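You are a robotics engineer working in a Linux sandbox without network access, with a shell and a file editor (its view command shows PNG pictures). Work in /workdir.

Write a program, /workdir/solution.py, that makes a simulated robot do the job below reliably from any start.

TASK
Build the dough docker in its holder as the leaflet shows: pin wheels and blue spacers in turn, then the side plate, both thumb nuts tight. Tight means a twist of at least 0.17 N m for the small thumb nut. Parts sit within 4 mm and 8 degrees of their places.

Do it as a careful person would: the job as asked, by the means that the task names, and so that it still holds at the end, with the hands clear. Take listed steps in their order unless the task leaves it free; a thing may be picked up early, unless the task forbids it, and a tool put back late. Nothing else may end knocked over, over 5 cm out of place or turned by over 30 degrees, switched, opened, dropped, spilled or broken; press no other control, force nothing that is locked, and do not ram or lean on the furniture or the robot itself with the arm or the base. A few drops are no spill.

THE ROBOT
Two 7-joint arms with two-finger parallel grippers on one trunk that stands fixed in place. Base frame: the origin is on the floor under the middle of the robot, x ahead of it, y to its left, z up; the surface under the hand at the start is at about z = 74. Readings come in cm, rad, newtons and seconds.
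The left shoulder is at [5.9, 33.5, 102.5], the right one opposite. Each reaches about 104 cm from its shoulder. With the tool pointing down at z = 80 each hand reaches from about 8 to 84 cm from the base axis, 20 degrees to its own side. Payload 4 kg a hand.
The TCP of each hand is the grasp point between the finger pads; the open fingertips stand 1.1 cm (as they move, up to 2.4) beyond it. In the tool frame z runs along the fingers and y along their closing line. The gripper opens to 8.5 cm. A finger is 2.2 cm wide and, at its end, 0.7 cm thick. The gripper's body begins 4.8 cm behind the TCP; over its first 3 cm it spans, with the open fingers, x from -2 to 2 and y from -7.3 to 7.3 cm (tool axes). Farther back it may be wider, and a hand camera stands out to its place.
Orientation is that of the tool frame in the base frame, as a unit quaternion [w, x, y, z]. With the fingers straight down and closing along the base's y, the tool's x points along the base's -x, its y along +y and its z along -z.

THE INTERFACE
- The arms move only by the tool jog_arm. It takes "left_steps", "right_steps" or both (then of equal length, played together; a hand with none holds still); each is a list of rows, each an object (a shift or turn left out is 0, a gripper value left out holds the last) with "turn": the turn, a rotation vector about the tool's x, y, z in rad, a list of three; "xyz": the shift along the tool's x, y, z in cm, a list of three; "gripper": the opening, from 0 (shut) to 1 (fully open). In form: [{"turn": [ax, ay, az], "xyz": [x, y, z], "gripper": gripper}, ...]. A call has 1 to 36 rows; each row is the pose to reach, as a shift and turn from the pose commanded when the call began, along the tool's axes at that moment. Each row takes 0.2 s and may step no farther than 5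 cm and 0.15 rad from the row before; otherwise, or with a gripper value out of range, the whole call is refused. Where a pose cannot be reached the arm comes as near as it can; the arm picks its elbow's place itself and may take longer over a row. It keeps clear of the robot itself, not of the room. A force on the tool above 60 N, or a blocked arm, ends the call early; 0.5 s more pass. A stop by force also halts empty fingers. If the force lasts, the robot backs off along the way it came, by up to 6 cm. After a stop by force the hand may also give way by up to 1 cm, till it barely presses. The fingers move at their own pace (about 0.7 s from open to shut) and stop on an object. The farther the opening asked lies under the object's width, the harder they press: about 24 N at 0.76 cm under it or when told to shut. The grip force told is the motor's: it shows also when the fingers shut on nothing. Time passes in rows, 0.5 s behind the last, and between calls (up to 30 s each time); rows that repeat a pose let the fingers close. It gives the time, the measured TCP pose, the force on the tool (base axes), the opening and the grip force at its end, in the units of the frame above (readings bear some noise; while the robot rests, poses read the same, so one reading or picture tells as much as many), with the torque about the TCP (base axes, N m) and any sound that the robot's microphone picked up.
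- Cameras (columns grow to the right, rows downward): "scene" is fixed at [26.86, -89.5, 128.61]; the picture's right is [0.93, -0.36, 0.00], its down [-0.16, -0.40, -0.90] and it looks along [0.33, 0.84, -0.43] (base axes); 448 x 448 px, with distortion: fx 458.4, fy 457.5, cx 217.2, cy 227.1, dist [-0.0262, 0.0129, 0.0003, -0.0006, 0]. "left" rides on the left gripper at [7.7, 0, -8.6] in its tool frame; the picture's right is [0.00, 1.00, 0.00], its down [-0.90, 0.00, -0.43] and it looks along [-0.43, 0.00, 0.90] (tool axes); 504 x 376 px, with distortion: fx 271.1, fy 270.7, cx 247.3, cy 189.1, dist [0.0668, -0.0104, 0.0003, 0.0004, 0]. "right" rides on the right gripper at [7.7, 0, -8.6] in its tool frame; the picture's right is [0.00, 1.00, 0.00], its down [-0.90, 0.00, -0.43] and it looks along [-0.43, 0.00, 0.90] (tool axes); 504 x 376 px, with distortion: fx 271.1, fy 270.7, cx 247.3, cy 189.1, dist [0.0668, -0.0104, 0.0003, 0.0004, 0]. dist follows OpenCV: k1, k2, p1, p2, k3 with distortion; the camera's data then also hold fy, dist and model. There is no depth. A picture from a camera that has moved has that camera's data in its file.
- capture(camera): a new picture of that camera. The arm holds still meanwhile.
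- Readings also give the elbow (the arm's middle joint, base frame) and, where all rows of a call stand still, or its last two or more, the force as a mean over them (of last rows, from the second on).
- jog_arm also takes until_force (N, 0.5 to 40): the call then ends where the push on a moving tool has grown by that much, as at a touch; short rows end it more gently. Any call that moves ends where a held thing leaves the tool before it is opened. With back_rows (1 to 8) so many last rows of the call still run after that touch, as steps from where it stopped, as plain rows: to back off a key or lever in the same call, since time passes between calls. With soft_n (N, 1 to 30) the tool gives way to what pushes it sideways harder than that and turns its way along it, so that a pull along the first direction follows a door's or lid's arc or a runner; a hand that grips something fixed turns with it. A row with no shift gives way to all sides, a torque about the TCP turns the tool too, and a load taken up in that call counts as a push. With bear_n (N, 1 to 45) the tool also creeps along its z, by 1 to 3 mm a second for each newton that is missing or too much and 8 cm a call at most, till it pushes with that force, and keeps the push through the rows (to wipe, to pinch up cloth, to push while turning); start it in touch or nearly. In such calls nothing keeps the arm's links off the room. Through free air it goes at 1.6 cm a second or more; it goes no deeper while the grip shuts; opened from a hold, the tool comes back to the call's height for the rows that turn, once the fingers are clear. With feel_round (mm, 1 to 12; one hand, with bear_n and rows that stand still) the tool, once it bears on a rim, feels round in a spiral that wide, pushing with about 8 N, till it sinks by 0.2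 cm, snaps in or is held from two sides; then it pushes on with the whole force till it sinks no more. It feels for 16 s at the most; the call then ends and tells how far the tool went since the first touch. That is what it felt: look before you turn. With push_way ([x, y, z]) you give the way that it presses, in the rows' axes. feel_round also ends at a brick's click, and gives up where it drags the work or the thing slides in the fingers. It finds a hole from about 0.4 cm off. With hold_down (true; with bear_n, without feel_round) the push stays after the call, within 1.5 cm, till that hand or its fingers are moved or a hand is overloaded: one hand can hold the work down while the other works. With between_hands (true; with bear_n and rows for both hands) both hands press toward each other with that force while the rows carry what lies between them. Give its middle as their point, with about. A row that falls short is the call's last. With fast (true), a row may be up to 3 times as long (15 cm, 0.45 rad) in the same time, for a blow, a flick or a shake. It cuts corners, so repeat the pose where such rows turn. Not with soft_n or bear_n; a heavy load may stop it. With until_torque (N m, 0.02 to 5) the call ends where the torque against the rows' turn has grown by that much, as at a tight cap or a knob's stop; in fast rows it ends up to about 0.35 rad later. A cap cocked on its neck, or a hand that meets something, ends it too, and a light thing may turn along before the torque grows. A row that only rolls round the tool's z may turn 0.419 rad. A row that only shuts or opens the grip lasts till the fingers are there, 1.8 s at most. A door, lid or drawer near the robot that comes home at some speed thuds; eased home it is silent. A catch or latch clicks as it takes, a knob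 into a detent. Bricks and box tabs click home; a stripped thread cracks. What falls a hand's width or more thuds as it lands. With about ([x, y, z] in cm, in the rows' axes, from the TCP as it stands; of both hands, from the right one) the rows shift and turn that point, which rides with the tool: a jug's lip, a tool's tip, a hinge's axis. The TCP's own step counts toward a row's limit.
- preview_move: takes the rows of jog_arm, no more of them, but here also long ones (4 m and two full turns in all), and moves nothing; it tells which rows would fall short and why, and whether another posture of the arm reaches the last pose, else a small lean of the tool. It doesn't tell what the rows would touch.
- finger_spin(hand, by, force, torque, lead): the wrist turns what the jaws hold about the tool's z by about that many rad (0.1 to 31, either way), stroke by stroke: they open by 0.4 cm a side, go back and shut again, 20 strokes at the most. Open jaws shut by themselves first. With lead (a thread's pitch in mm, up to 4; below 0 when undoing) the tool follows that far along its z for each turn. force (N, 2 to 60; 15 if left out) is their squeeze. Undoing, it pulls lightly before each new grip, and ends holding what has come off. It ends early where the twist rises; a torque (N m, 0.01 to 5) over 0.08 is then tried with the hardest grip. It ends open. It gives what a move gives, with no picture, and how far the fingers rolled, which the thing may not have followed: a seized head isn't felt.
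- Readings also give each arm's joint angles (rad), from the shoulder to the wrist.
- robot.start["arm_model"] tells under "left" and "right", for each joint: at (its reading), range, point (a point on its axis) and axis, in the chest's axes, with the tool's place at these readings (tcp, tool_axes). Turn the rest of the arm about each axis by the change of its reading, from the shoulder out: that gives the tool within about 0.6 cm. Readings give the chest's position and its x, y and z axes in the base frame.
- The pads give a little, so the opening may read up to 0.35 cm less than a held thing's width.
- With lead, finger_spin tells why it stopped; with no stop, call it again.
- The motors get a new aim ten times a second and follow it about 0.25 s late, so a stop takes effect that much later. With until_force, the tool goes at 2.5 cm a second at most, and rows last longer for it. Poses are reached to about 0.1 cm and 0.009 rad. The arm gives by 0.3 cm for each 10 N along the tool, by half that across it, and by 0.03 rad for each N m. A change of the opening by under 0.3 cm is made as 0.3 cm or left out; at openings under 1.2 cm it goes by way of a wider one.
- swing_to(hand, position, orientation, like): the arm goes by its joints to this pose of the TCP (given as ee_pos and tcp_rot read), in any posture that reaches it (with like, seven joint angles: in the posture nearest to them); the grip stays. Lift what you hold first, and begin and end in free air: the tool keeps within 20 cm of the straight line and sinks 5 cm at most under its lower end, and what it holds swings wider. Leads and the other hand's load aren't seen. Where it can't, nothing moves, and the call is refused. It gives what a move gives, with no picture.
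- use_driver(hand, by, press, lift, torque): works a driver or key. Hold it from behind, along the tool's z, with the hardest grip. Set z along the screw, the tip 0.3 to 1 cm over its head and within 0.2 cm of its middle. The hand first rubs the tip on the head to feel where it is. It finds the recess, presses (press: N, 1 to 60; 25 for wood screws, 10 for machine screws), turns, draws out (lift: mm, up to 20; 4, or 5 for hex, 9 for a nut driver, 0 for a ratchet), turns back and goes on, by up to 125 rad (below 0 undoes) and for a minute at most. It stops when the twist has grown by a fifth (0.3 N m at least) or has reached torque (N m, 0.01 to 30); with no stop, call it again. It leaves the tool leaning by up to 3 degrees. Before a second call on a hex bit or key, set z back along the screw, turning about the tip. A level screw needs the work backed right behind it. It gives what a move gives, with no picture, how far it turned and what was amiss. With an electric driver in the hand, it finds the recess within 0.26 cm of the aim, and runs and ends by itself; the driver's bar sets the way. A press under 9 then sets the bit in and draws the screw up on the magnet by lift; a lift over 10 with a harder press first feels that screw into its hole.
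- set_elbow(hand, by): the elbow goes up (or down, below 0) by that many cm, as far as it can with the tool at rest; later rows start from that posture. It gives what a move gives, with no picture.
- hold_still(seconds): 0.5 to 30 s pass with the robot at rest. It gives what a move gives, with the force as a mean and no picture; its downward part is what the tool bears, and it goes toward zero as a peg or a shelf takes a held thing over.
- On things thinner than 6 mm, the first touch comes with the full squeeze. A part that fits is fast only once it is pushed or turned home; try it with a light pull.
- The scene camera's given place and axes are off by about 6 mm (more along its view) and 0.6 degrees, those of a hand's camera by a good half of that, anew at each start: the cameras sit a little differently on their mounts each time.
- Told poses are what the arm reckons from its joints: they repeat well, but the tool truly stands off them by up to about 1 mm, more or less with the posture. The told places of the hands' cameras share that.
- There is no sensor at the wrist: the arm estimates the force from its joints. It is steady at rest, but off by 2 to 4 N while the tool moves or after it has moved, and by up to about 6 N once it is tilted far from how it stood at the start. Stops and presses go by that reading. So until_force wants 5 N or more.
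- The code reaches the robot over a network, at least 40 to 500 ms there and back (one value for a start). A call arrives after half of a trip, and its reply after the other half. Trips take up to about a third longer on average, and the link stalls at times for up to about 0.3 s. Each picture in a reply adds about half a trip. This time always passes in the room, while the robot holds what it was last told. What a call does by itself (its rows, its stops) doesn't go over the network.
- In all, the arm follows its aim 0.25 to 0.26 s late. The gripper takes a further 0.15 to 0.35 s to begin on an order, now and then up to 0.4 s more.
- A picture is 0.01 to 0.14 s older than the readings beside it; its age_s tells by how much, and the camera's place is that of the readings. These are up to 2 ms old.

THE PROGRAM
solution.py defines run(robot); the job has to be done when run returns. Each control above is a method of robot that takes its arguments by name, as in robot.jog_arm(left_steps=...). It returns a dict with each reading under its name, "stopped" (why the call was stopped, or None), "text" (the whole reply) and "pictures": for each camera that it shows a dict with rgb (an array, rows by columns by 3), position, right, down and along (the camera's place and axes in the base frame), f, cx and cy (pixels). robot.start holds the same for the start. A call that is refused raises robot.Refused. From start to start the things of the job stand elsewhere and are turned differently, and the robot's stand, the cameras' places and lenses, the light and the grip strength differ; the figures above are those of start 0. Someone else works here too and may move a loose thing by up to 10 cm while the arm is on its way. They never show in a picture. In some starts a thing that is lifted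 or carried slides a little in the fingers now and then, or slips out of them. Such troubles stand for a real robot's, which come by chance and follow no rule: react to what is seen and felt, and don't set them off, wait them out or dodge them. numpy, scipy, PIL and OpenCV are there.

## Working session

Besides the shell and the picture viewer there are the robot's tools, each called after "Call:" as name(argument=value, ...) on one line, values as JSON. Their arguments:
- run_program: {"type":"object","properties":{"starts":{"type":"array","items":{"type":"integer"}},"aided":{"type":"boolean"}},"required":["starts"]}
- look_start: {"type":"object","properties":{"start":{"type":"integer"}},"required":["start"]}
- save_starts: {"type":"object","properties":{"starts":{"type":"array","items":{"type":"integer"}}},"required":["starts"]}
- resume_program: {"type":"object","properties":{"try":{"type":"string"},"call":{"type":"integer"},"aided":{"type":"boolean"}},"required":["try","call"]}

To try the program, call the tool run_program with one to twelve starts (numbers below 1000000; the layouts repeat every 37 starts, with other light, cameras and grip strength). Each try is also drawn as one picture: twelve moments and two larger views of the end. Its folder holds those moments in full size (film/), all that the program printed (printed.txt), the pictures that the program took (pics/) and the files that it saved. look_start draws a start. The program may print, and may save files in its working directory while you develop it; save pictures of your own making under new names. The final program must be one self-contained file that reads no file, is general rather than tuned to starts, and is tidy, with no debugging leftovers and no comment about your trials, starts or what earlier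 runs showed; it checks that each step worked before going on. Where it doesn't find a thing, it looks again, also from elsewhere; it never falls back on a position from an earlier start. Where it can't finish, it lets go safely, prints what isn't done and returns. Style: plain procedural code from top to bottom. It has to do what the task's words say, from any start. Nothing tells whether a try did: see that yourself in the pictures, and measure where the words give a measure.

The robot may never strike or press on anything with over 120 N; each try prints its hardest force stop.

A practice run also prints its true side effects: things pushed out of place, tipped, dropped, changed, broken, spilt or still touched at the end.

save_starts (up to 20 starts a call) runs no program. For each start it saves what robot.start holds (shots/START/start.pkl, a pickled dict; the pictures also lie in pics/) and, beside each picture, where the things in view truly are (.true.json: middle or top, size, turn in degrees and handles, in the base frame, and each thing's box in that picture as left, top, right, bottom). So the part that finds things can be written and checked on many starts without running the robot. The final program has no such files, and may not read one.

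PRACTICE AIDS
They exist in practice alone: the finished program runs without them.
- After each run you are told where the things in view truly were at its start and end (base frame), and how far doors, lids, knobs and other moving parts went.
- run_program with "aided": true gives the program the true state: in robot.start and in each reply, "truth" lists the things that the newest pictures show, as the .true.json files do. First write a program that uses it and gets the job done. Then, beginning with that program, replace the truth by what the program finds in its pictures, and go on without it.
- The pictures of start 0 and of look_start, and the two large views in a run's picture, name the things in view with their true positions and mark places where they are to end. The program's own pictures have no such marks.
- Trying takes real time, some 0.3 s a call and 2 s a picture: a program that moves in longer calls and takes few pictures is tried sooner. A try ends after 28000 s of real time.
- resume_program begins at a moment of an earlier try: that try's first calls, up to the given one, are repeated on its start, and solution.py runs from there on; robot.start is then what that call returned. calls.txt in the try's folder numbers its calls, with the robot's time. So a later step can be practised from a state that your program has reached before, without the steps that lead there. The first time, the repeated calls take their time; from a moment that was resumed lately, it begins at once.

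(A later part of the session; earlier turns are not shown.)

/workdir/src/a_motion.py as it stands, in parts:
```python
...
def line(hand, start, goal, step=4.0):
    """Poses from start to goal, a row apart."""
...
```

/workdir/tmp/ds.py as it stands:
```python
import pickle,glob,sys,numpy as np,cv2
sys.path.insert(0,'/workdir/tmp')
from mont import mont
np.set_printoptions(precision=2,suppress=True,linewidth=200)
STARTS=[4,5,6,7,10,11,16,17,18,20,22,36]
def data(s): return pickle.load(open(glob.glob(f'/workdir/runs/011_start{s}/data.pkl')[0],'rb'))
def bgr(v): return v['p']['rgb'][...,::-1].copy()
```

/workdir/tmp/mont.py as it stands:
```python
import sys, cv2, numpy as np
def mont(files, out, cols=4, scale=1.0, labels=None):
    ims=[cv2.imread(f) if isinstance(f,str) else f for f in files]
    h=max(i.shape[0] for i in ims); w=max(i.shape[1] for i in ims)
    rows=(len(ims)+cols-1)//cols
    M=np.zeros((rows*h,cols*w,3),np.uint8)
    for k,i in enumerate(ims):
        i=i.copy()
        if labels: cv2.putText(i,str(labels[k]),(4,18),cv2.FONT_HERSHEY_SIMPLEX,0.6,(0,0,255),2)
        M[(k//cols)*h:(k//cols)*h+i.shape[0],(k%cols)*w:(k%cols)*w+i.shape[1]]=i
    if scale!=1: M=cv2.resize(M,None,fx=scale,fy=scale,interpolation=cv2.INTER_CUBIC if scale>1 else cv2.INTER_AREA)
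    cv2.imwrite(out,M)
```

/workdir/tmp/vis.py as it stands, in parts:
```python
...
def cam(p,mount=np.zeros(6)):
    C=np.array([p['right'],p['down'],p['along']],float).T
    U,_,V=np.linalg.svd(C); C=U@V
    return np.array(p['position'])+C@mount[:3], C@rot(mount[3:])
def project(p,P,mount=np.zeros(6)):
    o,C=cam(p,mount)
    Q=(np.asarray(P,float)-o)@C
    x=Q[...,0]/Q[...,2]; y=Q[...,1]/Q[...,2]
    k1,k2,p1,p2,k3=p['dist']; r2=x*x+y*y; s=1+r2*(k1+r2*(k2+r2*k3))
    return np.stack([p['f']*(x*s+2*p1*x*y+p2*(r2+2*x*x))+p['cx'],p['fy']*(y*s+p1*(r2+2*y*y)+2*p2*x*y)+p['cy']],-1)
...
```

View /workdir/tmp/a.png

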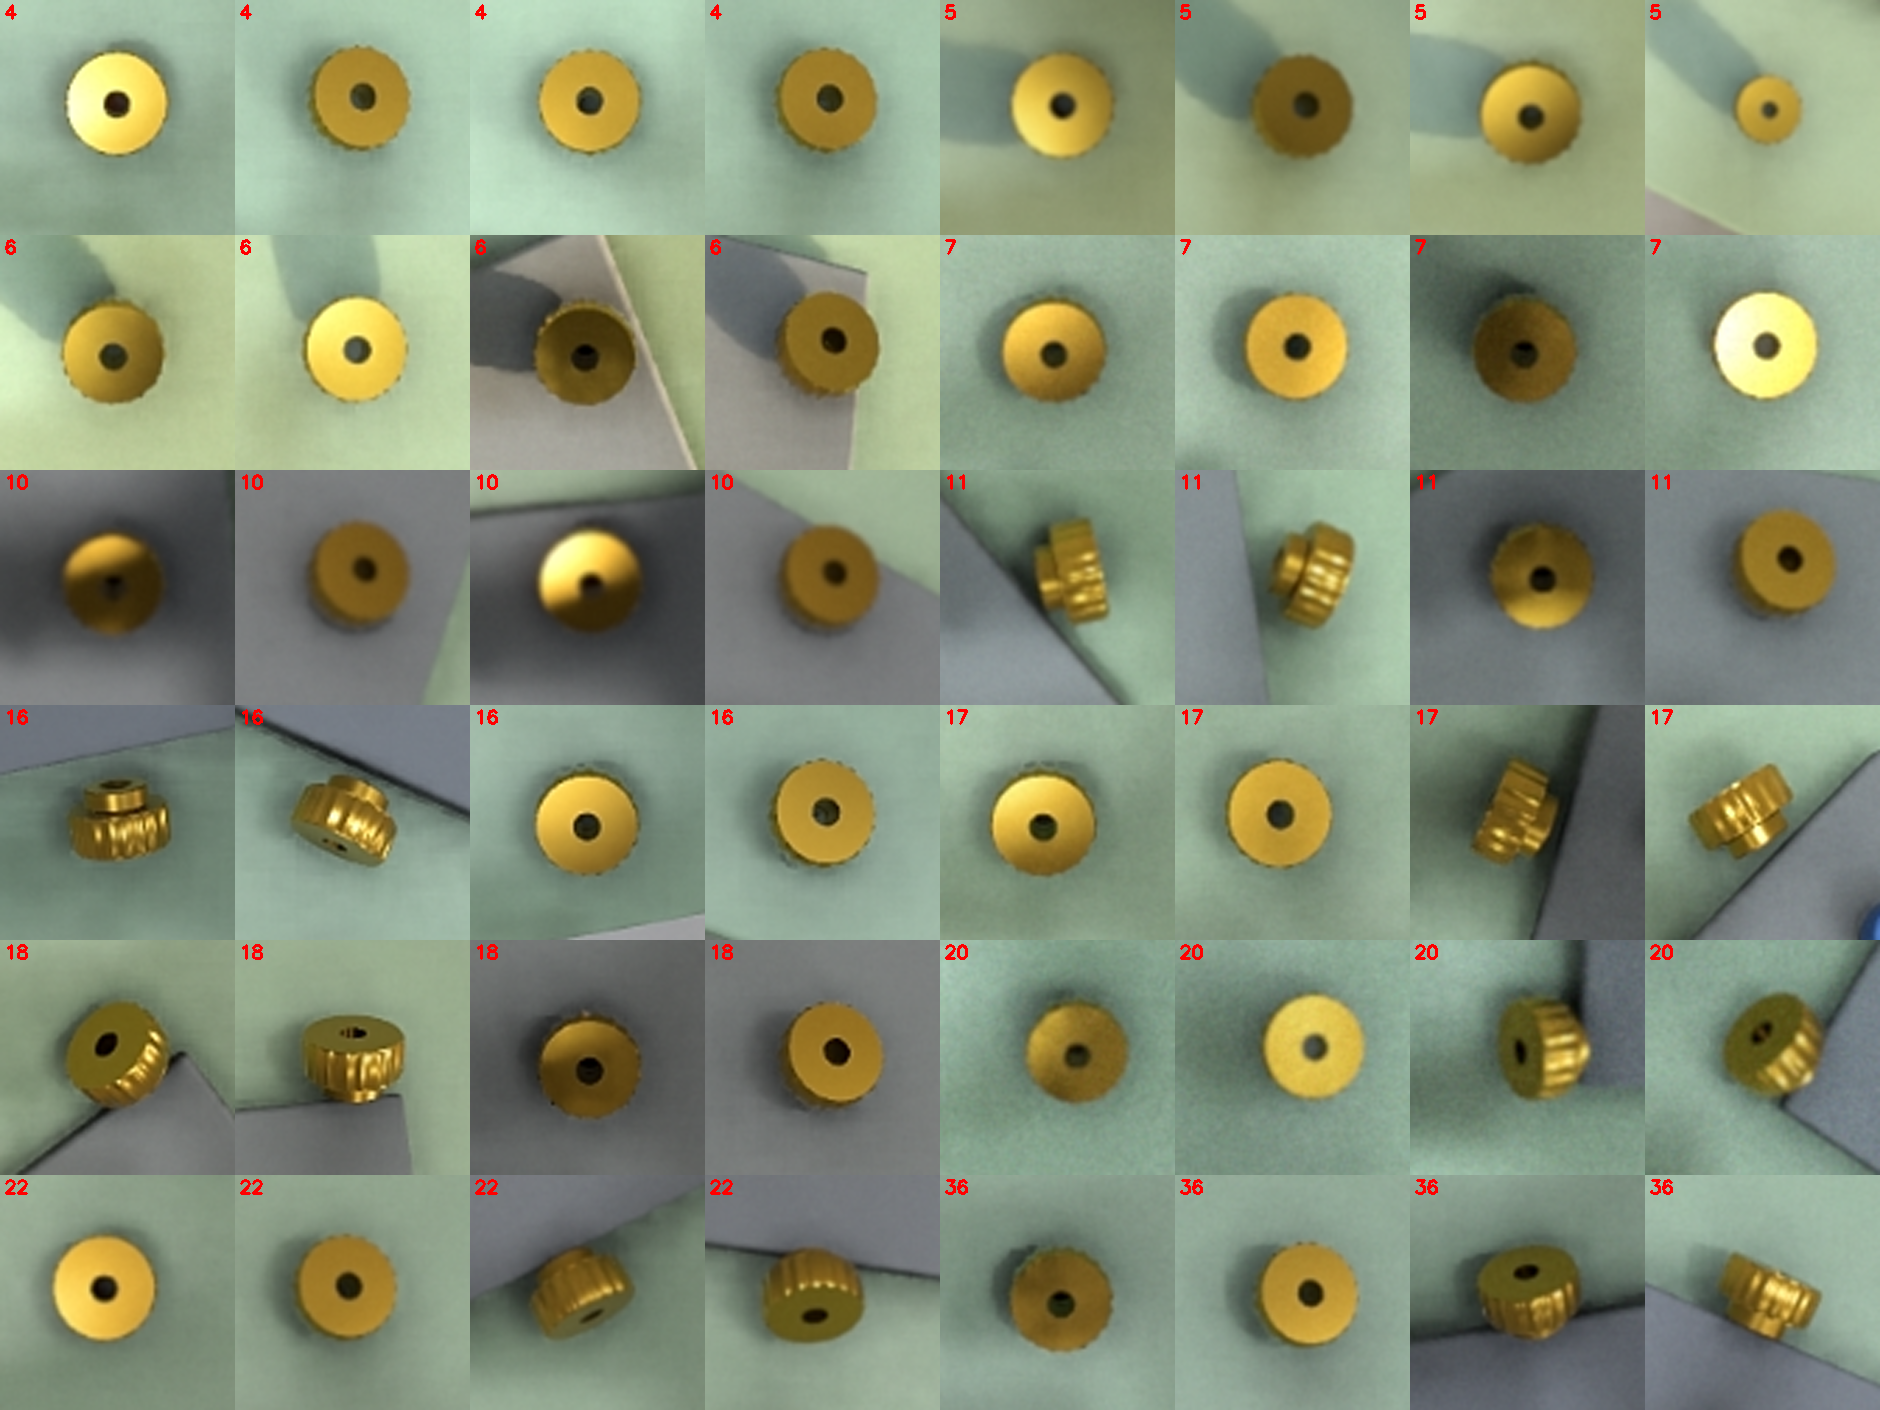

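```bash
cd /workdir; python3 - <<'E'
import sys; sys.path.insert(0,'tmp')
from ds import *
import vis
ims=[]
for s in STARTS:
    d=data(s); F=[t for t in d['things'] if t['name']=='docker frame'][0]['centre']; A=np.array([F[0],F[1]-8.3])
    print(s,A,[(t['name'][-7:],(np.array(t['centre'][:2])-A).round(1).tolist(),t['yaw'],t['size']) for t in d['things'] if 'leaflet' in t['name'] or 'holder' in t['name']])
    X,Y=np.meshgrid(A[0]+np.arange(45,-30,-.2),A[1]+np.arange(50,-50,-.2),indexing='ij')
    P=np.stack([X,Y,0*X+74],-1); out=np.zeros(X.shape+(3,),np.uint8)
    for i in (0,3,15,16,17,1,2,22,13):
        v=d['views'][i]; o,C=vis.cam(v['p']); Q=(P-o)@C; u=vis.project(v['p'],P).astype(np.float32)
        ok=(u[...,0]>0)&(u[...,0]<503)&(u[...,1]>0)&(u[...,1]<228)&(Q[...,2]>.55*np.linalg.norm(Q,axis=-1))
        if i in (22,13): ok&=out.sum(-1)==0
        out[ok]=cv2.remap(bgr(v),u[...,0],u[...,1],cv2.INTER_LINEAR)[ok]
    for k in range(0,500,50): cv2.line(out,(k,0),(k,375),(255,0,0),1)
    for k in range(25,375,50): cv2.line(out,(0,k),(500,k),(0,0,255) if k==225 else (255,0,0),1)
    ims.append(out)
mont(ims,'tmp/a.png',4,1,STARTS)
E
```

```text
4 [74.5 -9. ] []
5 [ 59.5 -14. ] [(' holder', [0.0, 6.0], -90.0, [24.4, 13.0, 9.0])]
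6 [59.5 -4. ] []
7 [ 64.5 -19. ] []
10 [ 74.5 -24. ] []
11 [ 54.5 -19. ] []
16 [ 74.5 -14. ] []
17 [64.5 -9. ] []
18 [ 64.5 -19. ] []
20 [ 64.5 -19. ] []
22 [ 69.5 -24. ] []
36 [ 64.5 -14. ] []
```

View /workdir/tmp/a.png

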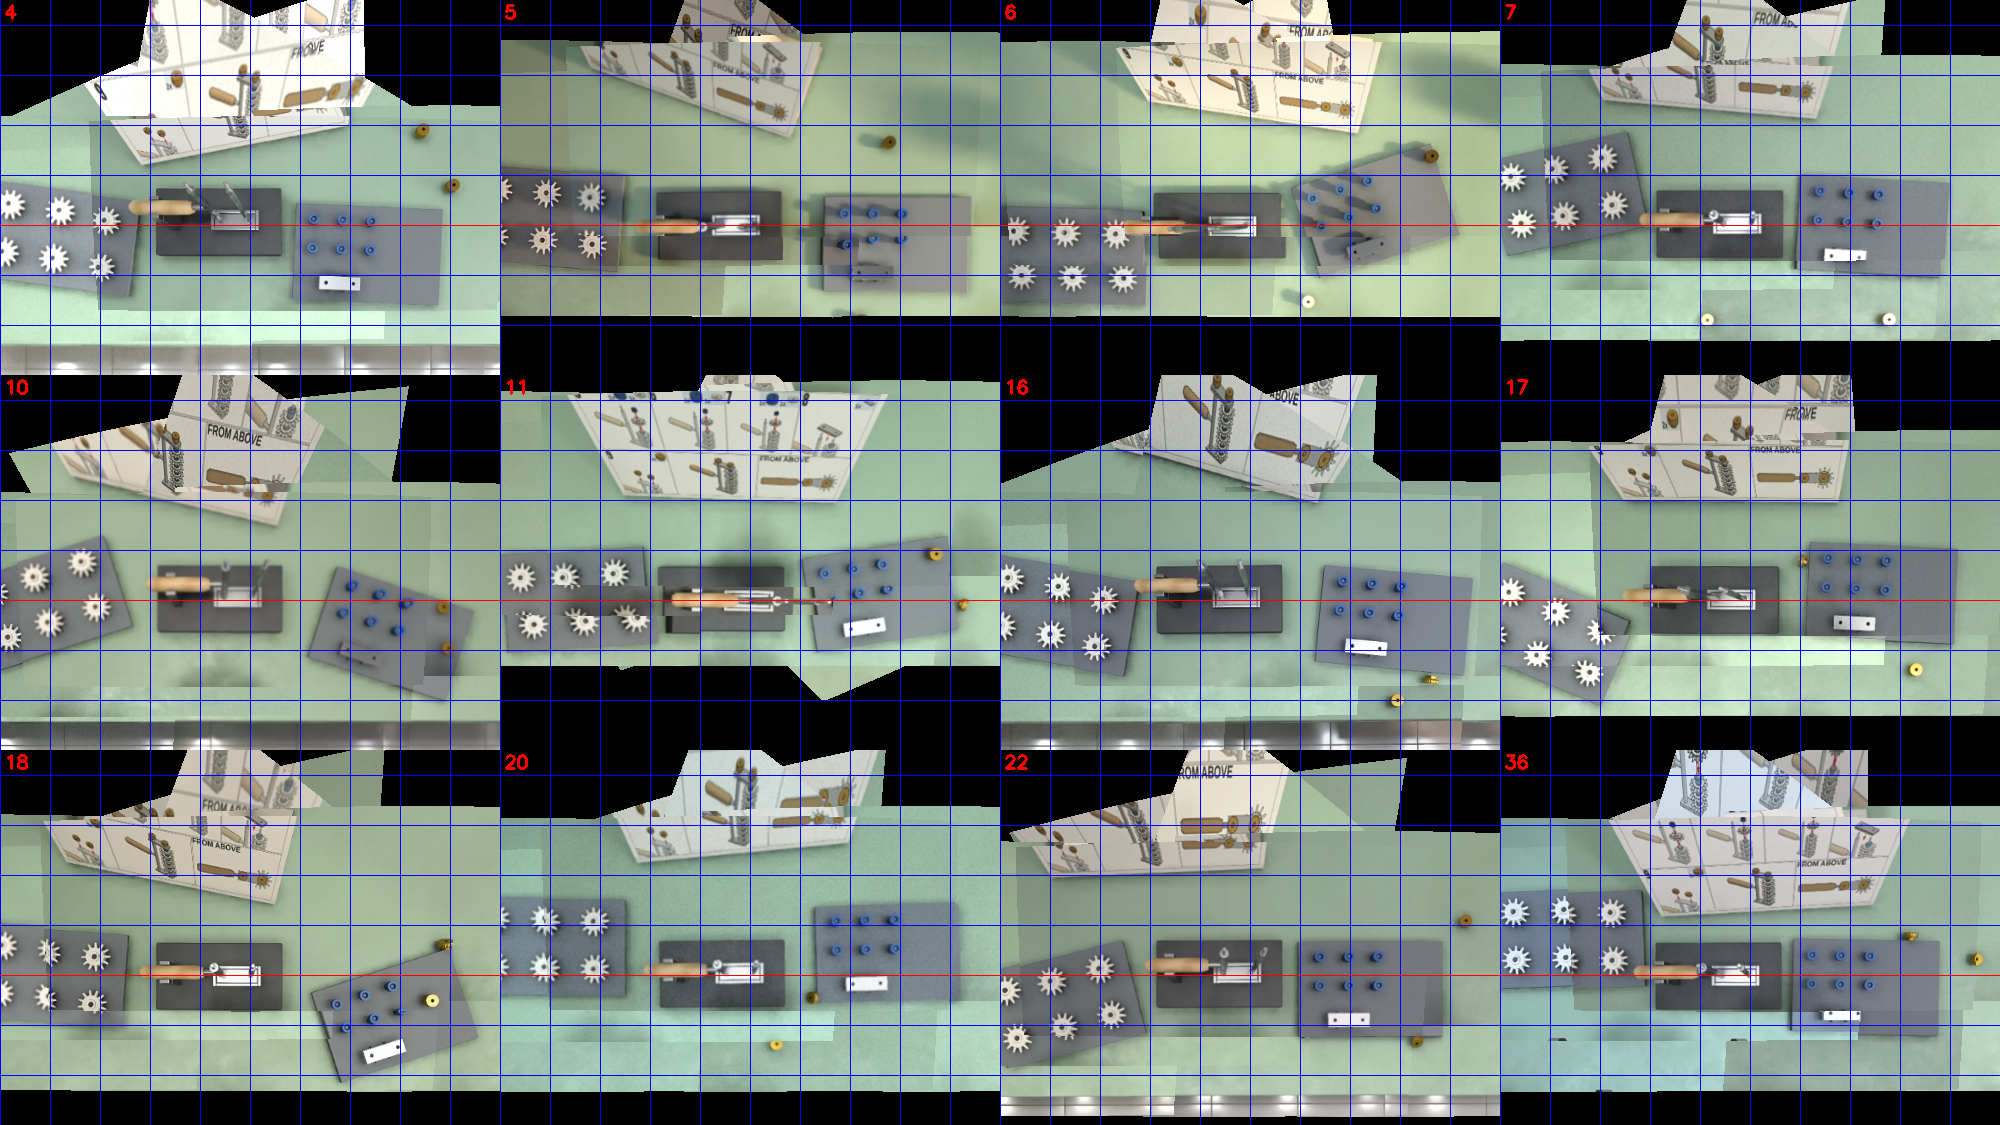

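```bash
cd /workdir && ls . src tmp runs && cat src/a_motion.py
```

```text
.:
pics
runs
shots
solution.py
src
start0
tmp

runs:
003_start0
004_start0
005_start0
006_start0
007_start0
008_start0
009_start0
010_start0
011_start10
011_start11
011_start16
011_start17
011_start18
011_start20
011_start22
011_start36
011_start4
011_start5
011_start6
011_start7

src:
a_motion.py

tmp:
a.png
b.png
base.py
base2.py
c.png
data.pkl
ds.py
kin.py
layouts.pkl
m0.png
mock.py
mont.py
mount0r.npy
sm.py
t1.py
t2.py
t3.py
vis.py
"""Builds the dough docker: wheels and spacers in turn, the side plate, both thumb nuts.

Lengths are in cm and angles in rad. A pose is a 4 x 4 matrix in the base frame.
"""
from types import SimpleNamespace

import cv2
import numpy as np
from scipy import ndimage
from scipy.optimize import least_squares
from scipy.spatial.transform import Rotation

UP = np.array([0.0, 0.0, 1.0])
TABLE, BOARD, HOLDER = 74.0, 75.0, 75.8     # heights of what parts can lie on; pegs are as high as the holder
POST = 5.2                                  # from the axle to the post, along the frame's y
ROD_END, STUD_END = 88.9, 90.7              # heights of the rods' shoulders and of their studs' tips

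SHOULDER = {'left': np.array([6.0, 33.0, 102.5]), 'right': np.array([6.0, -33.0, 102.5])}
REST = {'left': np.array([36.0, 38.0, 106.0]), 'right': np.array([36.0, -42.0, 106.0])}
UPPER_ARM, FOREARM, HAND = 42.08, 31.43, 30.95
REACH = 71.0                                # shoulder to wrist, with a reserve
FULL_WIDTH = 8.52
CAMERA = np.array([7.7, 0.0, -8.6])         # in the tool frame
GAZE = np.array([-0.26, 0.0, 0.966])        # a line of sight that passes above the fingers


# ---------------------------------------------------------------- geometry

def unit(v):
    return v / (np.linalg.norm(v, axis=-1, keepdims=True) + 1e-12)


def wrap(angle, period=2 * np.pi):
    return (angle + period / 2) % period - period / 2


def rot(vector):
    return Rotation.from_rotvec(vector).as_matrix()


def pose(position, axes=np.eye(3)):
    matrix = np.eye(4)
    matrix[:3, :3], matrix[:3, 3] = axes, position
    return matrix


def inverse(matrix):
    return np.linalg.inv(matrix)


def apply(matrix, points):
    return np.asarray(points, float) @ matrix[:3, :3].T + matrix[:3, 3]


def shifted(matrix, by):
    return pose(matrix[:3, 3] + by, matrix[:3, :3])


def turned(matrix, vector, point):
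    """The pose turned by a rotation vector about a point."""
    turn = rot(vector)
    return pose(point + turn @ (matrix[:3, 3] - point), turn @ matrix[:3, :3])


def compass(angle):
    return np.array([np.cos(angle), np.sin(angle), 0.0])


def heading(vector):
    return np.arctan2(vector[1], vector[0])


def ring(radius, z, count=32):
    angles = np.arange(count) * 2 * np.pi / count
    return np.c_[radius * np.cos(angles), radius * np.sin(angles), np.full(count, z)]


def grid(*ranges):
    return np.stack(np.meshgrid(*ranges, indexing='ij'), -1).reshape(-1, len(ranges)).astype(float)


# ---------------------------------------------------------------- the arm and its room

def attitude(yaw, lean):
    """Tool axes: fingers down, camera toward yaw, then the fingers swung out toward lean by its length."""
    return rot(np.cross(lean, UP)) @ rot(yaw * UP) @ np.diag([1.0, -1.0, -1.0])


def wrist(tool):
    return tool[:3, 3] - HAND * tool[:3, 2]


def bearing(hand, point):
    return heading(point - SHOULDER[hand])


def yaw_and_lean(hand, tool):
    """The inverse of attitude, with the yaw counted from where the wrist is untwisted."""
    fingers = tool[:3, 2]
    lean = np.arccos(np.clip(-fingers[2], -1, 1)) * compass(heading(fingers))
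    ahead = bearing(hand, wrist(tool))
    return ahead + wrap(heading(rot(np.cross(UP, lean)) @ tool[:3, 0]) - ahead), lean


def reachable(hand, tool, reach=REACH):
    arm = wrist(tool) - SHOULDER[hand]
    length = np.linalg.norm(arm)
    if not 28 < length <= reach or np.hypot(*arm[:2]) < 18:
        return False
    along = (length ** 2 + FOREARM ** 2 - UPPER_ARM ** 2) / (2 * length)
    forearm = along * unit(arm) - np.sqrt(FOREARM ** 2 - along ** 2) * unit(UP - arm * arm[2] / length ** 2)
    twist = yaw_and_lean(hand, tool)[0] - heading(arm)
    return unit(forearm) @ tool[:3, 2] > np.cos(1.9) and abs(twist) < 2.6


def fingertip(width):
    """How far the fingertips stand beyond the TCP."""
    return np.sqrt(5.75 ** 2 - (width / 2 - 0.57) ** 2) - 3.3


def hand_boxes(width):
    """The hand as boxes in the tool frame, for y >= 0: lowest and highest corners."""
    tip, side = fingertip(width), width / 2
    return np.array([
        [[-1.1, side, tip - 3.9], [1.1, side + 0.75, tip]],
        [[-0.9, side, tip - 4.5], [0.9, side + 1.35, tip - 0.6]],
        [[-1.8, side, tip - 5.5], [1.8, side + 3.2, tip - 3.9]],
        [[-2.0, side / 2, -4.8], [2.0, max(side + 3.4, 5.6), tip - 5.0]],
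        [[-2.0, 0.0, -10.0], [2.0, 7.1, -4.8]],
        [[-5.7, 0.0, -HAND - 4], [4.5, 4.5, -8.4]],
        [[4.0, 0.0, -12.2], [10.2, 2.0, -8.3]],
        [[4.0, 0.0, -17.0], [8.5, 4.7, -13.5]]])


def clearance(tool, width, balls):
    """The least gap between the hand and obstacles given as rows of x, y, z and radius."""
    points = (balls[:, :3] - tool[:3, 3]) @ tool[:3, :3]
    points[:, 1] = np.abs(points[:, 1])
    boxes = hand_boxes(width)
    outside = np.maximum(np.maximum(boxes[:, :1] - points, points - boxes[:, 1:]), 0)
    return (np.sqrt((outside ** 2).sum(-1)) - balls[:, 3]).min(initial=99.0)


def lowest(tool, width):
    """The height of each of the hand's boxes at its lowest corner."""
    boxes, (x, y, z) = hand_boxes(width), tool[2, :3]
    return tool[2, 3] + (boxes[..., 0] * x).min(1) - boxes[:, 1, 1] * abs(y) + (boxes[..., 2] * z).min(1)


def balls(points, radius):
    return np.c_[points, np.full(len(points), radius)]


def obstacles(job, leave_out=None):
    """The frame with what is on it, its holder, the leaflet and the loose parts."""
    found = [job.leaflet]
    if job.frame is not None:
        rod, stud = np.arange(77, ROD_END - 0.3, 0.5), np.arange(ROD_END, STUD_END - 0.2, 0.25)
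        for points, radius in ((grid([0], [0, POST], rod), 0.6),
                               (grid([0], [0, POST], stud), 0.3),
                               (grid([0], np.arange(7, 17.1, 0.7), [83]), 1.4),
                               (grid([-1.5, 0, 1.5], [12, 13.5, 15], np.arange(76, 83.6, 1)), 0.8),
                               (grid([-1.5, 0, 1.5], np.arange(-1.5, 7, 1), [76.4]), 0.6),
                               (grid(np.arange(-5.5, 5.6, 1), np.arange(-5.5, 17.6, 1), [HOLDER - 0.5]), 0.6)):
            found.append(balls(apply(job.frame, points), radius))
    for part in job.loose + job.built:
        if part is not leave_out:
            found.append(balls(apply(part.pose, KINDS[part.kind].filling), KINDS[part.kind].height / 2))
    return np.vstack(found)


# ---------------------------------------------------------------- moving

def measured(job, hand):
    w, x, y, z = job.reply[hand + '_tcp_rot']
    return pose(job.reply[hand + '_ee_pos'], Rotation.from_quat([x, y, z, w]).as_matrix())


def line(hand, start, goal, step=4.0):
    """Poses from start to goal, a row apart."""
    (yaw0, lean0), (yaw1, lean1) = yaw_and_lean(hand, start), yaw_and_lean(hand, goal)
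    shift = goal[:3, 3] - start[:3, 3]
    turn = np.hypot(yaw1 - yaw0, np.linalg.norm(lean1 - lean0))
    count = int(np.ceil(max(np.linalg.norm(shift) / step, turn / 0.125, 1e-3)))
    return [pose(start[:3, 3] + shift * s, attitude(yaw0 + (yaw1 - yaw0) * s, lean0 + (lean1 - lean0) * s))
            for s in np.arange(1, count + 1) / count]


def follow(job, hand, poses, width=None, **options):
    """Plays the poses as rows. Tells whether the hand arrived."""
    poses = list(poses)
    while poses:
        back, rows = inverse(job.aim[hand]), []
        while poses and len(rows) < 36:
            step = back @ poses[0]
            turn = Rotation.from_matrix(step[:3, :3]).as_rotvec()
            if np.linalg.norm(turn) > 2.7:
                break
            rows.append({'xyz': step[:3, 3].tolist(), 'turn': turn.tolist()})
            if width is not None:
                rows[-1]['gripper'] = width / FULL_WIDTH
            job.aim[hand] = poses.pop(0)
        job.reply = job.robot.jog_arm(**{hand + '_steps': rows}, **options)
        miss = inverse(job.aim[hand]) @ measured(job, hand)
        if job.reply['stopped'] or np.linalg.norm(miss[:3, 3]) > 0.9 or np.trace(miss[:3, :3]) < 2.995:
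            job.aim[hand] = measured(job, hand)
            return False
    return True


def move(job, hand, goal, step=4.0, **options):
    return follow(job, hand, line(hand, job.aim[hand], goal, step) + [goal], **options)


def opening(job, hand):
    return min(max(job.reply[hand + '_width'], 0.0), FULL_WIDTH)


def set_fingers(job, hand, width):
    job.reply = job.robot.jog_arm(**{hand + '_steps': [{'gripper': max(width, 0.0) / FULL_WIDTH}]})
    if job.reply['stopped']:
        job.aim[hand] = measured(job, hand)
    return opening(job, hand)


def rest_pose(hand):
    ahead = bearing(hand, REST[hand])
    return pose(REST[hand], attitude(ahead, 0.3 * compass(ahead)))


def untwist(job, hand, tool):
    """Swings the arm, through free air, into the posture with the elbow up and the wrist straight."""
    x, y, z, w = Rotation.from_matrix(tool[:3, :3]).as_quat()
    job.reply = job.robot.swing_to(hand=hand, position=tool[:3, 3].tolist(), orientation=[w, x, y, z],
                                   like=[0, 0.4, 0, 1.4, 0, 1.3, 0])
    job.aim[hand] = measured(job, hand) if job.reply['stopped'] else tool


def raised(hand, tool, height):
    """The pose lifted till the TCP is that high, and drawn back as far as reach demands."""
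    tool = shifted(tool, max(height - tool[2, 3], 0) * UP)
    for _ in range(30):
        if np.linalg.norm(wrist(tool) - SHOULDER[hand]) <= REACH:
            break
        tool = shifted(tool, -0.7 * compass(bearing(hand, wrist(tool))))
    return tool


def travel(job, hand, goal, load=None, width=None):
    """Goes to the goal by the lowest way that clears everything. load: the held part's pose in the tool frame."""
    things, start, now = obstacles(job), job.aim[hand], opening(job, hand)

    def gap(tool):
        gaps = [clearance(tool, w, things) for w in {now, now if width is None else width}]
        if load is not None:
            gaps.append((np.linalg.norm(things[:, :3] - (tool @ load)[:3, 3], axis=1) - things[:, 3]).min() - 2.7)
        return min(gaps + [lowest(tool, now).min() - HOLDER])

    ways = [[goal]]
    ways += [[raised(hand, start, z), raised(hand, goal, z), goal] for z in (86, 92, 96, 99, 103, 107)]
    ways += [[raised(hand, start, z), rest_pose(hand), raised(hand, goal, z), goal] for z in (86, 99)]
    wanted, best = min(2.5, gap(start), gap(goal)) - 0.15, None
    for corners in ways:
        poses = []
        for before, corner in zip([start] + corners, corners):
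            if not np.allclose(before, corner, atol=1e-3) or corner is goal:
                poses += line(hand, before, corner) + [corner]
        closer = [(a + b) / 2 for a, b in zip([start] + poses, poses)]
        margin = min(map(gap, poses + closer)) - 5 * (not all(reachable(hand, p, REACH + 1.5) for p in poses))
        if best is None or margin > best[0]:
            best = margin, poses
        if margin >= wanted:
            break
    return follow(job, hand, best[1], width)


def viewpoint(job, hand, target, distance, turn=0.0, tilt=0.0):
    """A pose from which the hand's camera sees the target, leaning out no more than it has to."""
    things, ahead = obstacles(job), bearing(hand, target)
    for farther in (0, 3, 6, 10, 15, 20):
        for more in (0, 0.08, 0.16, 0.24, 0.32, 0.4, 0.5, 0.6, 0.7, 0.8, 0.9, 1.0, -0.15, -0.3, -0.5):
            axes = attitude(ahead + turn, min(tilt + more, 1.3) * compass(ahead))
            tool = pose(target - axes @ (CAMERA + (distance + farther) * GAZE), axes)
            if (reachable(hand, tool) and lowest(tool, FULL_WIDTH).min() > HOLDER + 3
                    and clearance(tool, FULL_WIDTH, things) > 2.5):
                return tool
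    return None
```

```bash
cd /workdir && cat tmp/ds.py tmp/vis.py tmp/mock.py && cat tmp/t2.py
```

```text
import pickle,glob,sys,numpy as np,cv2
sys.path.insert(0,'/workdir/tmp')
from mont import mont
np.set_printoptions(precision=2,suppress=True,linewidth=200)
STARTS=[4,5,6,7,10,11,16,17,18,20,22,36]
def data(s): return pickle.load(open(glob.glob(f'/workdir/runs/011_start{s}/data.pkl')[0],'rb'))
def bgr(v): return v['p']['rgb'][...,::-1].copy()
import numpy as np, cv2, pickle, glob, sys
from scipy.spatial.transform import Rotation as Rot
from scipy.optimize import least_squares
from scipy import ndimage
np.set_printoptions(precision=3,suppress=True,linewidth=200)
def rot(v): return Rot.from_rotvec(v).as_matrix()
def cam(p,mount=np.zeros(6)):
    C=np.array([p['right'],p['down'],p['along']],float).T
    U,_,V=np.linalg.svd(C); C=U@V
    return np.array(p['position'])+C@mount[:3], C@rot(mount[3:])
def project(p,P,mount=np.zeros(6)):
    o,C=cam(p,mount)
    Q=(np.asarray(P,float)-o)@C
    x=Q[...,0]/Q[...,2]; y=Q[...,1]/Q[...,2]
    k1,k2,p1,p2,k3=p['dist']; r2=x*x+y*y; s=1+r2*(k1+r2*(k2+r2*k3))
    return np.stack([p['f']*(x*s+2*p1*x*y+p2*(r2+2*x*x))+p['cx'],p['fy']*(y*s+p1*(r2+2*y*y)+2*p2*x*y)+p['cy']],-1)
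def ray(p,uv,mount=np.zeros(6)):
    o,C=cam(p,mount)
    K=np.array([[p['f'],0,p['cx']],[0,p['fy'],p['cy']],[0,0,1]])
    n=cv2.undistortPoints(np.array(uv,float).reshape(-1,1,2),K,np.array(p['dist'],float)).reshape(-1,2)
    d=np.c_[n,np.ones(len(n))]@C.T
    return o,d/np.linalg.norm(d,axis=1)[:,None]
def onplane(p,uv,z,mount=np.zeros(6)):
    o,d=ray(p,uv,mount); return o+d*((z-o[2])/d[:,2])[:,None]
def circ(c,r,n=48):
    a=np.arange(n)*2*np.pi/n
    return np.array(c)+r*np.c_[np.cos(a),np.sin(a),0*a]
def draw(p,curves,box=None,scale=6,mount=np.zeros(6)):
    uv=[project(p,c,mount) for c in curves]
    if box is None:
        a=np.vstack(uv); box=(a.min(0)-8).astype(int).tolist()+(a.max(0)+8).astype(int).tolist()
    x0,y0,x1,y1=[max(b,0) for b in box]
    im=cv2.resize(np.ascontiguousarray(p['rgb'][y0:y1,x0:x1,::-1]),None,fx=scale,fy=scale,interpolation=cv2.INTER_CUBIC)
    for u in uv:
        for q in u:
            cv2.circle(im,(int((q[0]-x0+.5)*scale),int((q[1]-y0+.5)*scale)),1,(0,0,255),-1)
    return im
import numpy as np, pickle, sys
from scipy.spatial.transform import Rotation as Rot
L=pickle.load(open('/workdir/tmp/layouts.pkl','rb'))
class Refused(Exception): pass
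class Mock:
    Refused=Refused
    def __init__(s,n):
        s.start=pickle.load(open(f'/workdir/shots/{n}/start.pkl','rb')); s.start['truth']=L[n]; s.T={}; s.w={'left':8.52,'right':8.52}; s.t=0; s.n=n
        for h in s.w:
            q=s.start[h+'_tcp_rot']; T=np.eye(4); T[:3,:3]=Rot.from_quat([q[1],q[2],q[3],q[0]]).as_matrix(); T[:3,3]=s.start[h+'_ee_pos']; s.T[h]=T
    def reply(s):
        r={'time':round(s.t,1),'stopped':None,'text':''}
        for h in s.w:
            q=Rot.from_matrix(s.T[h][:3,:3]).as_quat(); r[h+'_tcp_rot']=[q[3],*q[:3]]; r[h+'_ee_pos']=list(s.T[h][:3,3]); r[h+'_width']=s.w[h]; r[h+'_joint angles']=[0]*7
        return r
    def swing_to(s,hand,position,orientation,like=None):
        q=orientation; T=np.eye(4); T[:3,:3]=Rot.from_quat([q[1],q[2],q[3],q[0]]).as_matrix(); T[:3,3]=position; s.T[hand]=T; s.t+=8; return s.reply()
    def jog_arm(s,**k):
        for h in s.w:
            rows=k.get(h+'_steps')
            if not rows: continue
            assert 1<=len(rows)<=36
            P=np.eye(4)
            for r in rows:
                Q=np.eye(4); Q[:3,:3]=Rot.from_rotvec(r.get('turn',[0,0,0])).as_matrix(); Q[:3,3]=r.get('xyz',[0,0,0])
                v=Rot.from_matrix(P[:3,:3].T@Q[:3,:3]).as_rotvec()
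                assert np.linalg.norm(Q[:3,3]-P[:3,3])<=5 and (np.linalg.norm(v)<=0.15 or (np.linalg.norm(v[:2])<1e-6 and abs(v[2])<.419)),v
                P=Q
                if 'gripper' in r: assert 0<=r['gripper']<=1; s.w[h]=r['gripper']*8.52
            s.T[h]=s.T[h]@P; s.t+=.2*len(rows)+.8
        return s.reply()
    def capture(s,camera): return {'pictures':{camera:None},'truth':L[s.n]}
import sys; sys.path.insert(0,'tmp')
from vis import *
from mont import *
fs=sorted(glob.glob('runs/004_start0/snap*spacers.pkl'))
D=[pickle.load(open(f,'rb')) for f in fs]
truth=np.array([[55.6,-16.0],[56.8,-21.3],[58.1,-26.7],[50.2,-17.2],[51.5,-22.6],[52.7,-27.9]])
def sil(p,c,r,h,mount,n=40):
    o,_=cam(p,mount)
    a=np.arange(n)*2*np.pi/n; N=np.c_[np.cos(a),np.sin(a),0*a]
    P=c+r*N
    facing=((o-P)*N).sum(1)>0
    P[:,2]+=np.where(facing,-h/2,h/2)
    T=np.c_[-N[:,1],N[:,0],0*a]
    return P,N,T
def edges(p,sig,P,N,T,mount,reach):
    u=project(p,P,mount); t=project(p,P+0.01*T,mount)-u; t/=np.linalg.norm(t,axis=1)[:,None]
    n=np.c_[t[:,1],-t[:,0]]; n*=np.sign(((project(p,P+0.01*N,mount)-u)*n).sum(1))[:,None]
    s=np.arange(-reach,reach+.01,.25)
    q=u[:,None]+s[None,:,None]*n[:,None]
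    v=ndimage.map_coordinates(sig,[q[...,1],q[...,0]],order=1,cval=np.nan)
    g=-ndimage.gaussian_filter1d(v,3,axis=1,order=1,mode='nearest')
    g=np.nan_to_num(g)
    k=np.clip(g.argmax(1),1,len(s)-2); i=np.arange(len(k))
    a,b,c=g[i,k-1],g[i,k],g[i,k+1]
    off=s[k]+.25*np.clip(.5*(a-c)/np.minimum(a-2*b+c,-1e-9),-1,1)
    return u+off[:,None]*n,n,b
x=np.r_[np.zeros(6),truth.ravel(),76.25,1.0,0.9]
def cen(x,j): return np.r_[x[6+2*j:8+2*j],x[18]]
for it,reach in enumerate((12,6,3,2)):
    obs=[]
    for vi,d in enumerate(D):
        p=d['p']; f=p['rgb'].astype(np.float32); sig=f[...,2]-f[...,0]
        for j in range(6):
            u=project(p,cen(x,j),x[:6])
            if u[1]>215 and (u[0]<175 or u[0]>305): continue
            P,N,T=sil(p,cen(x,j),x[19],x[20],x[:6])
            e,n,b=edges(p,sig,P,N,T,x[:6],reach)
            obs.append((vi,j,e,n,(b>1.0)*1.,(P-cen(x,j))[:,2]>0,N))
    def res(x,split=False):
        out=[]
        for vi,j,e,n,w,top,N in obs:
            P=cen(x,j)+x[19]*N; P[:,2]+=np.where(top,.5,-.5)*x[20]
            out.append(w*((project(D[vi]['p'],P,x[:6])-e)*n).sum(1))
        if split: return out
        return np.r_[np.concatenate(out),(x[18]-76.25)*100,x[:3]/.4,x[3:6]/.006]
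    s=least_squares(res,x,loss='soft_l1',f_scale=.5); x=s.x
    print(x,np.sqrt(np.mean(s.fun**2)))
print('mount deg',np.degrees(x[3:6]))
for vi in range(len(D)):
    o=[(r,ob) for r,ob in zip(res(x,True),obs) if ob[0]==vi]
    print(vi,[np.linalg.lstsq(ob[3]*ob[4][:,None],r,rcond=None)[0].round(1).tolist() for r,ob in o])
np.save('tmp/mount0r.npy',x[:6])
```

```bash
cd /workdir && cat tmp/mont.py && cat > tmp/show.py <<'EOF'
import sys; sys.path.insert(0,'/workdir/tmp')
from ds import *
s=int(sys.argv[1]); D=data(s)
idx=[int(a) for a in sys.argv[2:]]
cv2.imwrite('/workdir/tmp/a.png',mont([bgr(D['views'][i]) for i in idx],3))
print([ (i,v['tag']) for i,v in enumerate(D['views'])])
for t in D['things']: print(t)
EOF
python3 tmp/show.py 11 0 1 2 3 4 7 8 9 13 15 16 18
```

```text
import sys, cv2, numpy as np
def mont(files, out, cols=4, scale=1.0, labels=None):
    ims=[cv2.imread(f) if isinstance(f,str) else f for f in files]
    h=max(i.shape[0] for i in ims); w=max(i.shape[1] for i in ims)
    rows=(len(ims)+cols-1)//cols
    M=np.zeros((rows*h,cols*w,3),np.uint8)
    for k,i in enumerate(ims):
        i=i.copy()
        if labels: cv2.putText(i,str(labels[k]),(4,18),cv2.FONT_HERSHEY_SIMPLEX,0.6,(0,0,255),2)
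        M[(k//cols)*h:(k//cols)*h+i.shape[0],(k%cols)*w:(k%cols)*w+i.shape[1]]=i
    if scale!=1: M=cv2.resize(M,None,fx=scale,fy=scale,interpolation=cv2.INTER_CUBIC if scale>1 else cv2.INTER_AREA)
    cv2.imwrite(out,M)Traceback (most recent call last):
  File "/workdir/tmp/show.py", line 5, in <module>
    cv2.imwrite('/workdir/tmp/a.png',mont([bgr(D['views'][i]) for i in idx],3))
                                     ~~~~^^^^^^^^^^^^^^^^^^^^^^^^^^^^^^^^^^^^^
  File "/workdir/tmp/mont.py", line 12, in mont
    cv2.imwrite(out,M)
    ~~~~~~~~~~~^^^^^^^
cv2.error: OpenCV(4.12.0) :-1: error: (-5:Bad argument) in function 'imwrite'
> Overload resolution failed:
>  - Expected 'filename' to be a str or path-like object
>  - Expected 'filename' to be a str or path-like object
```

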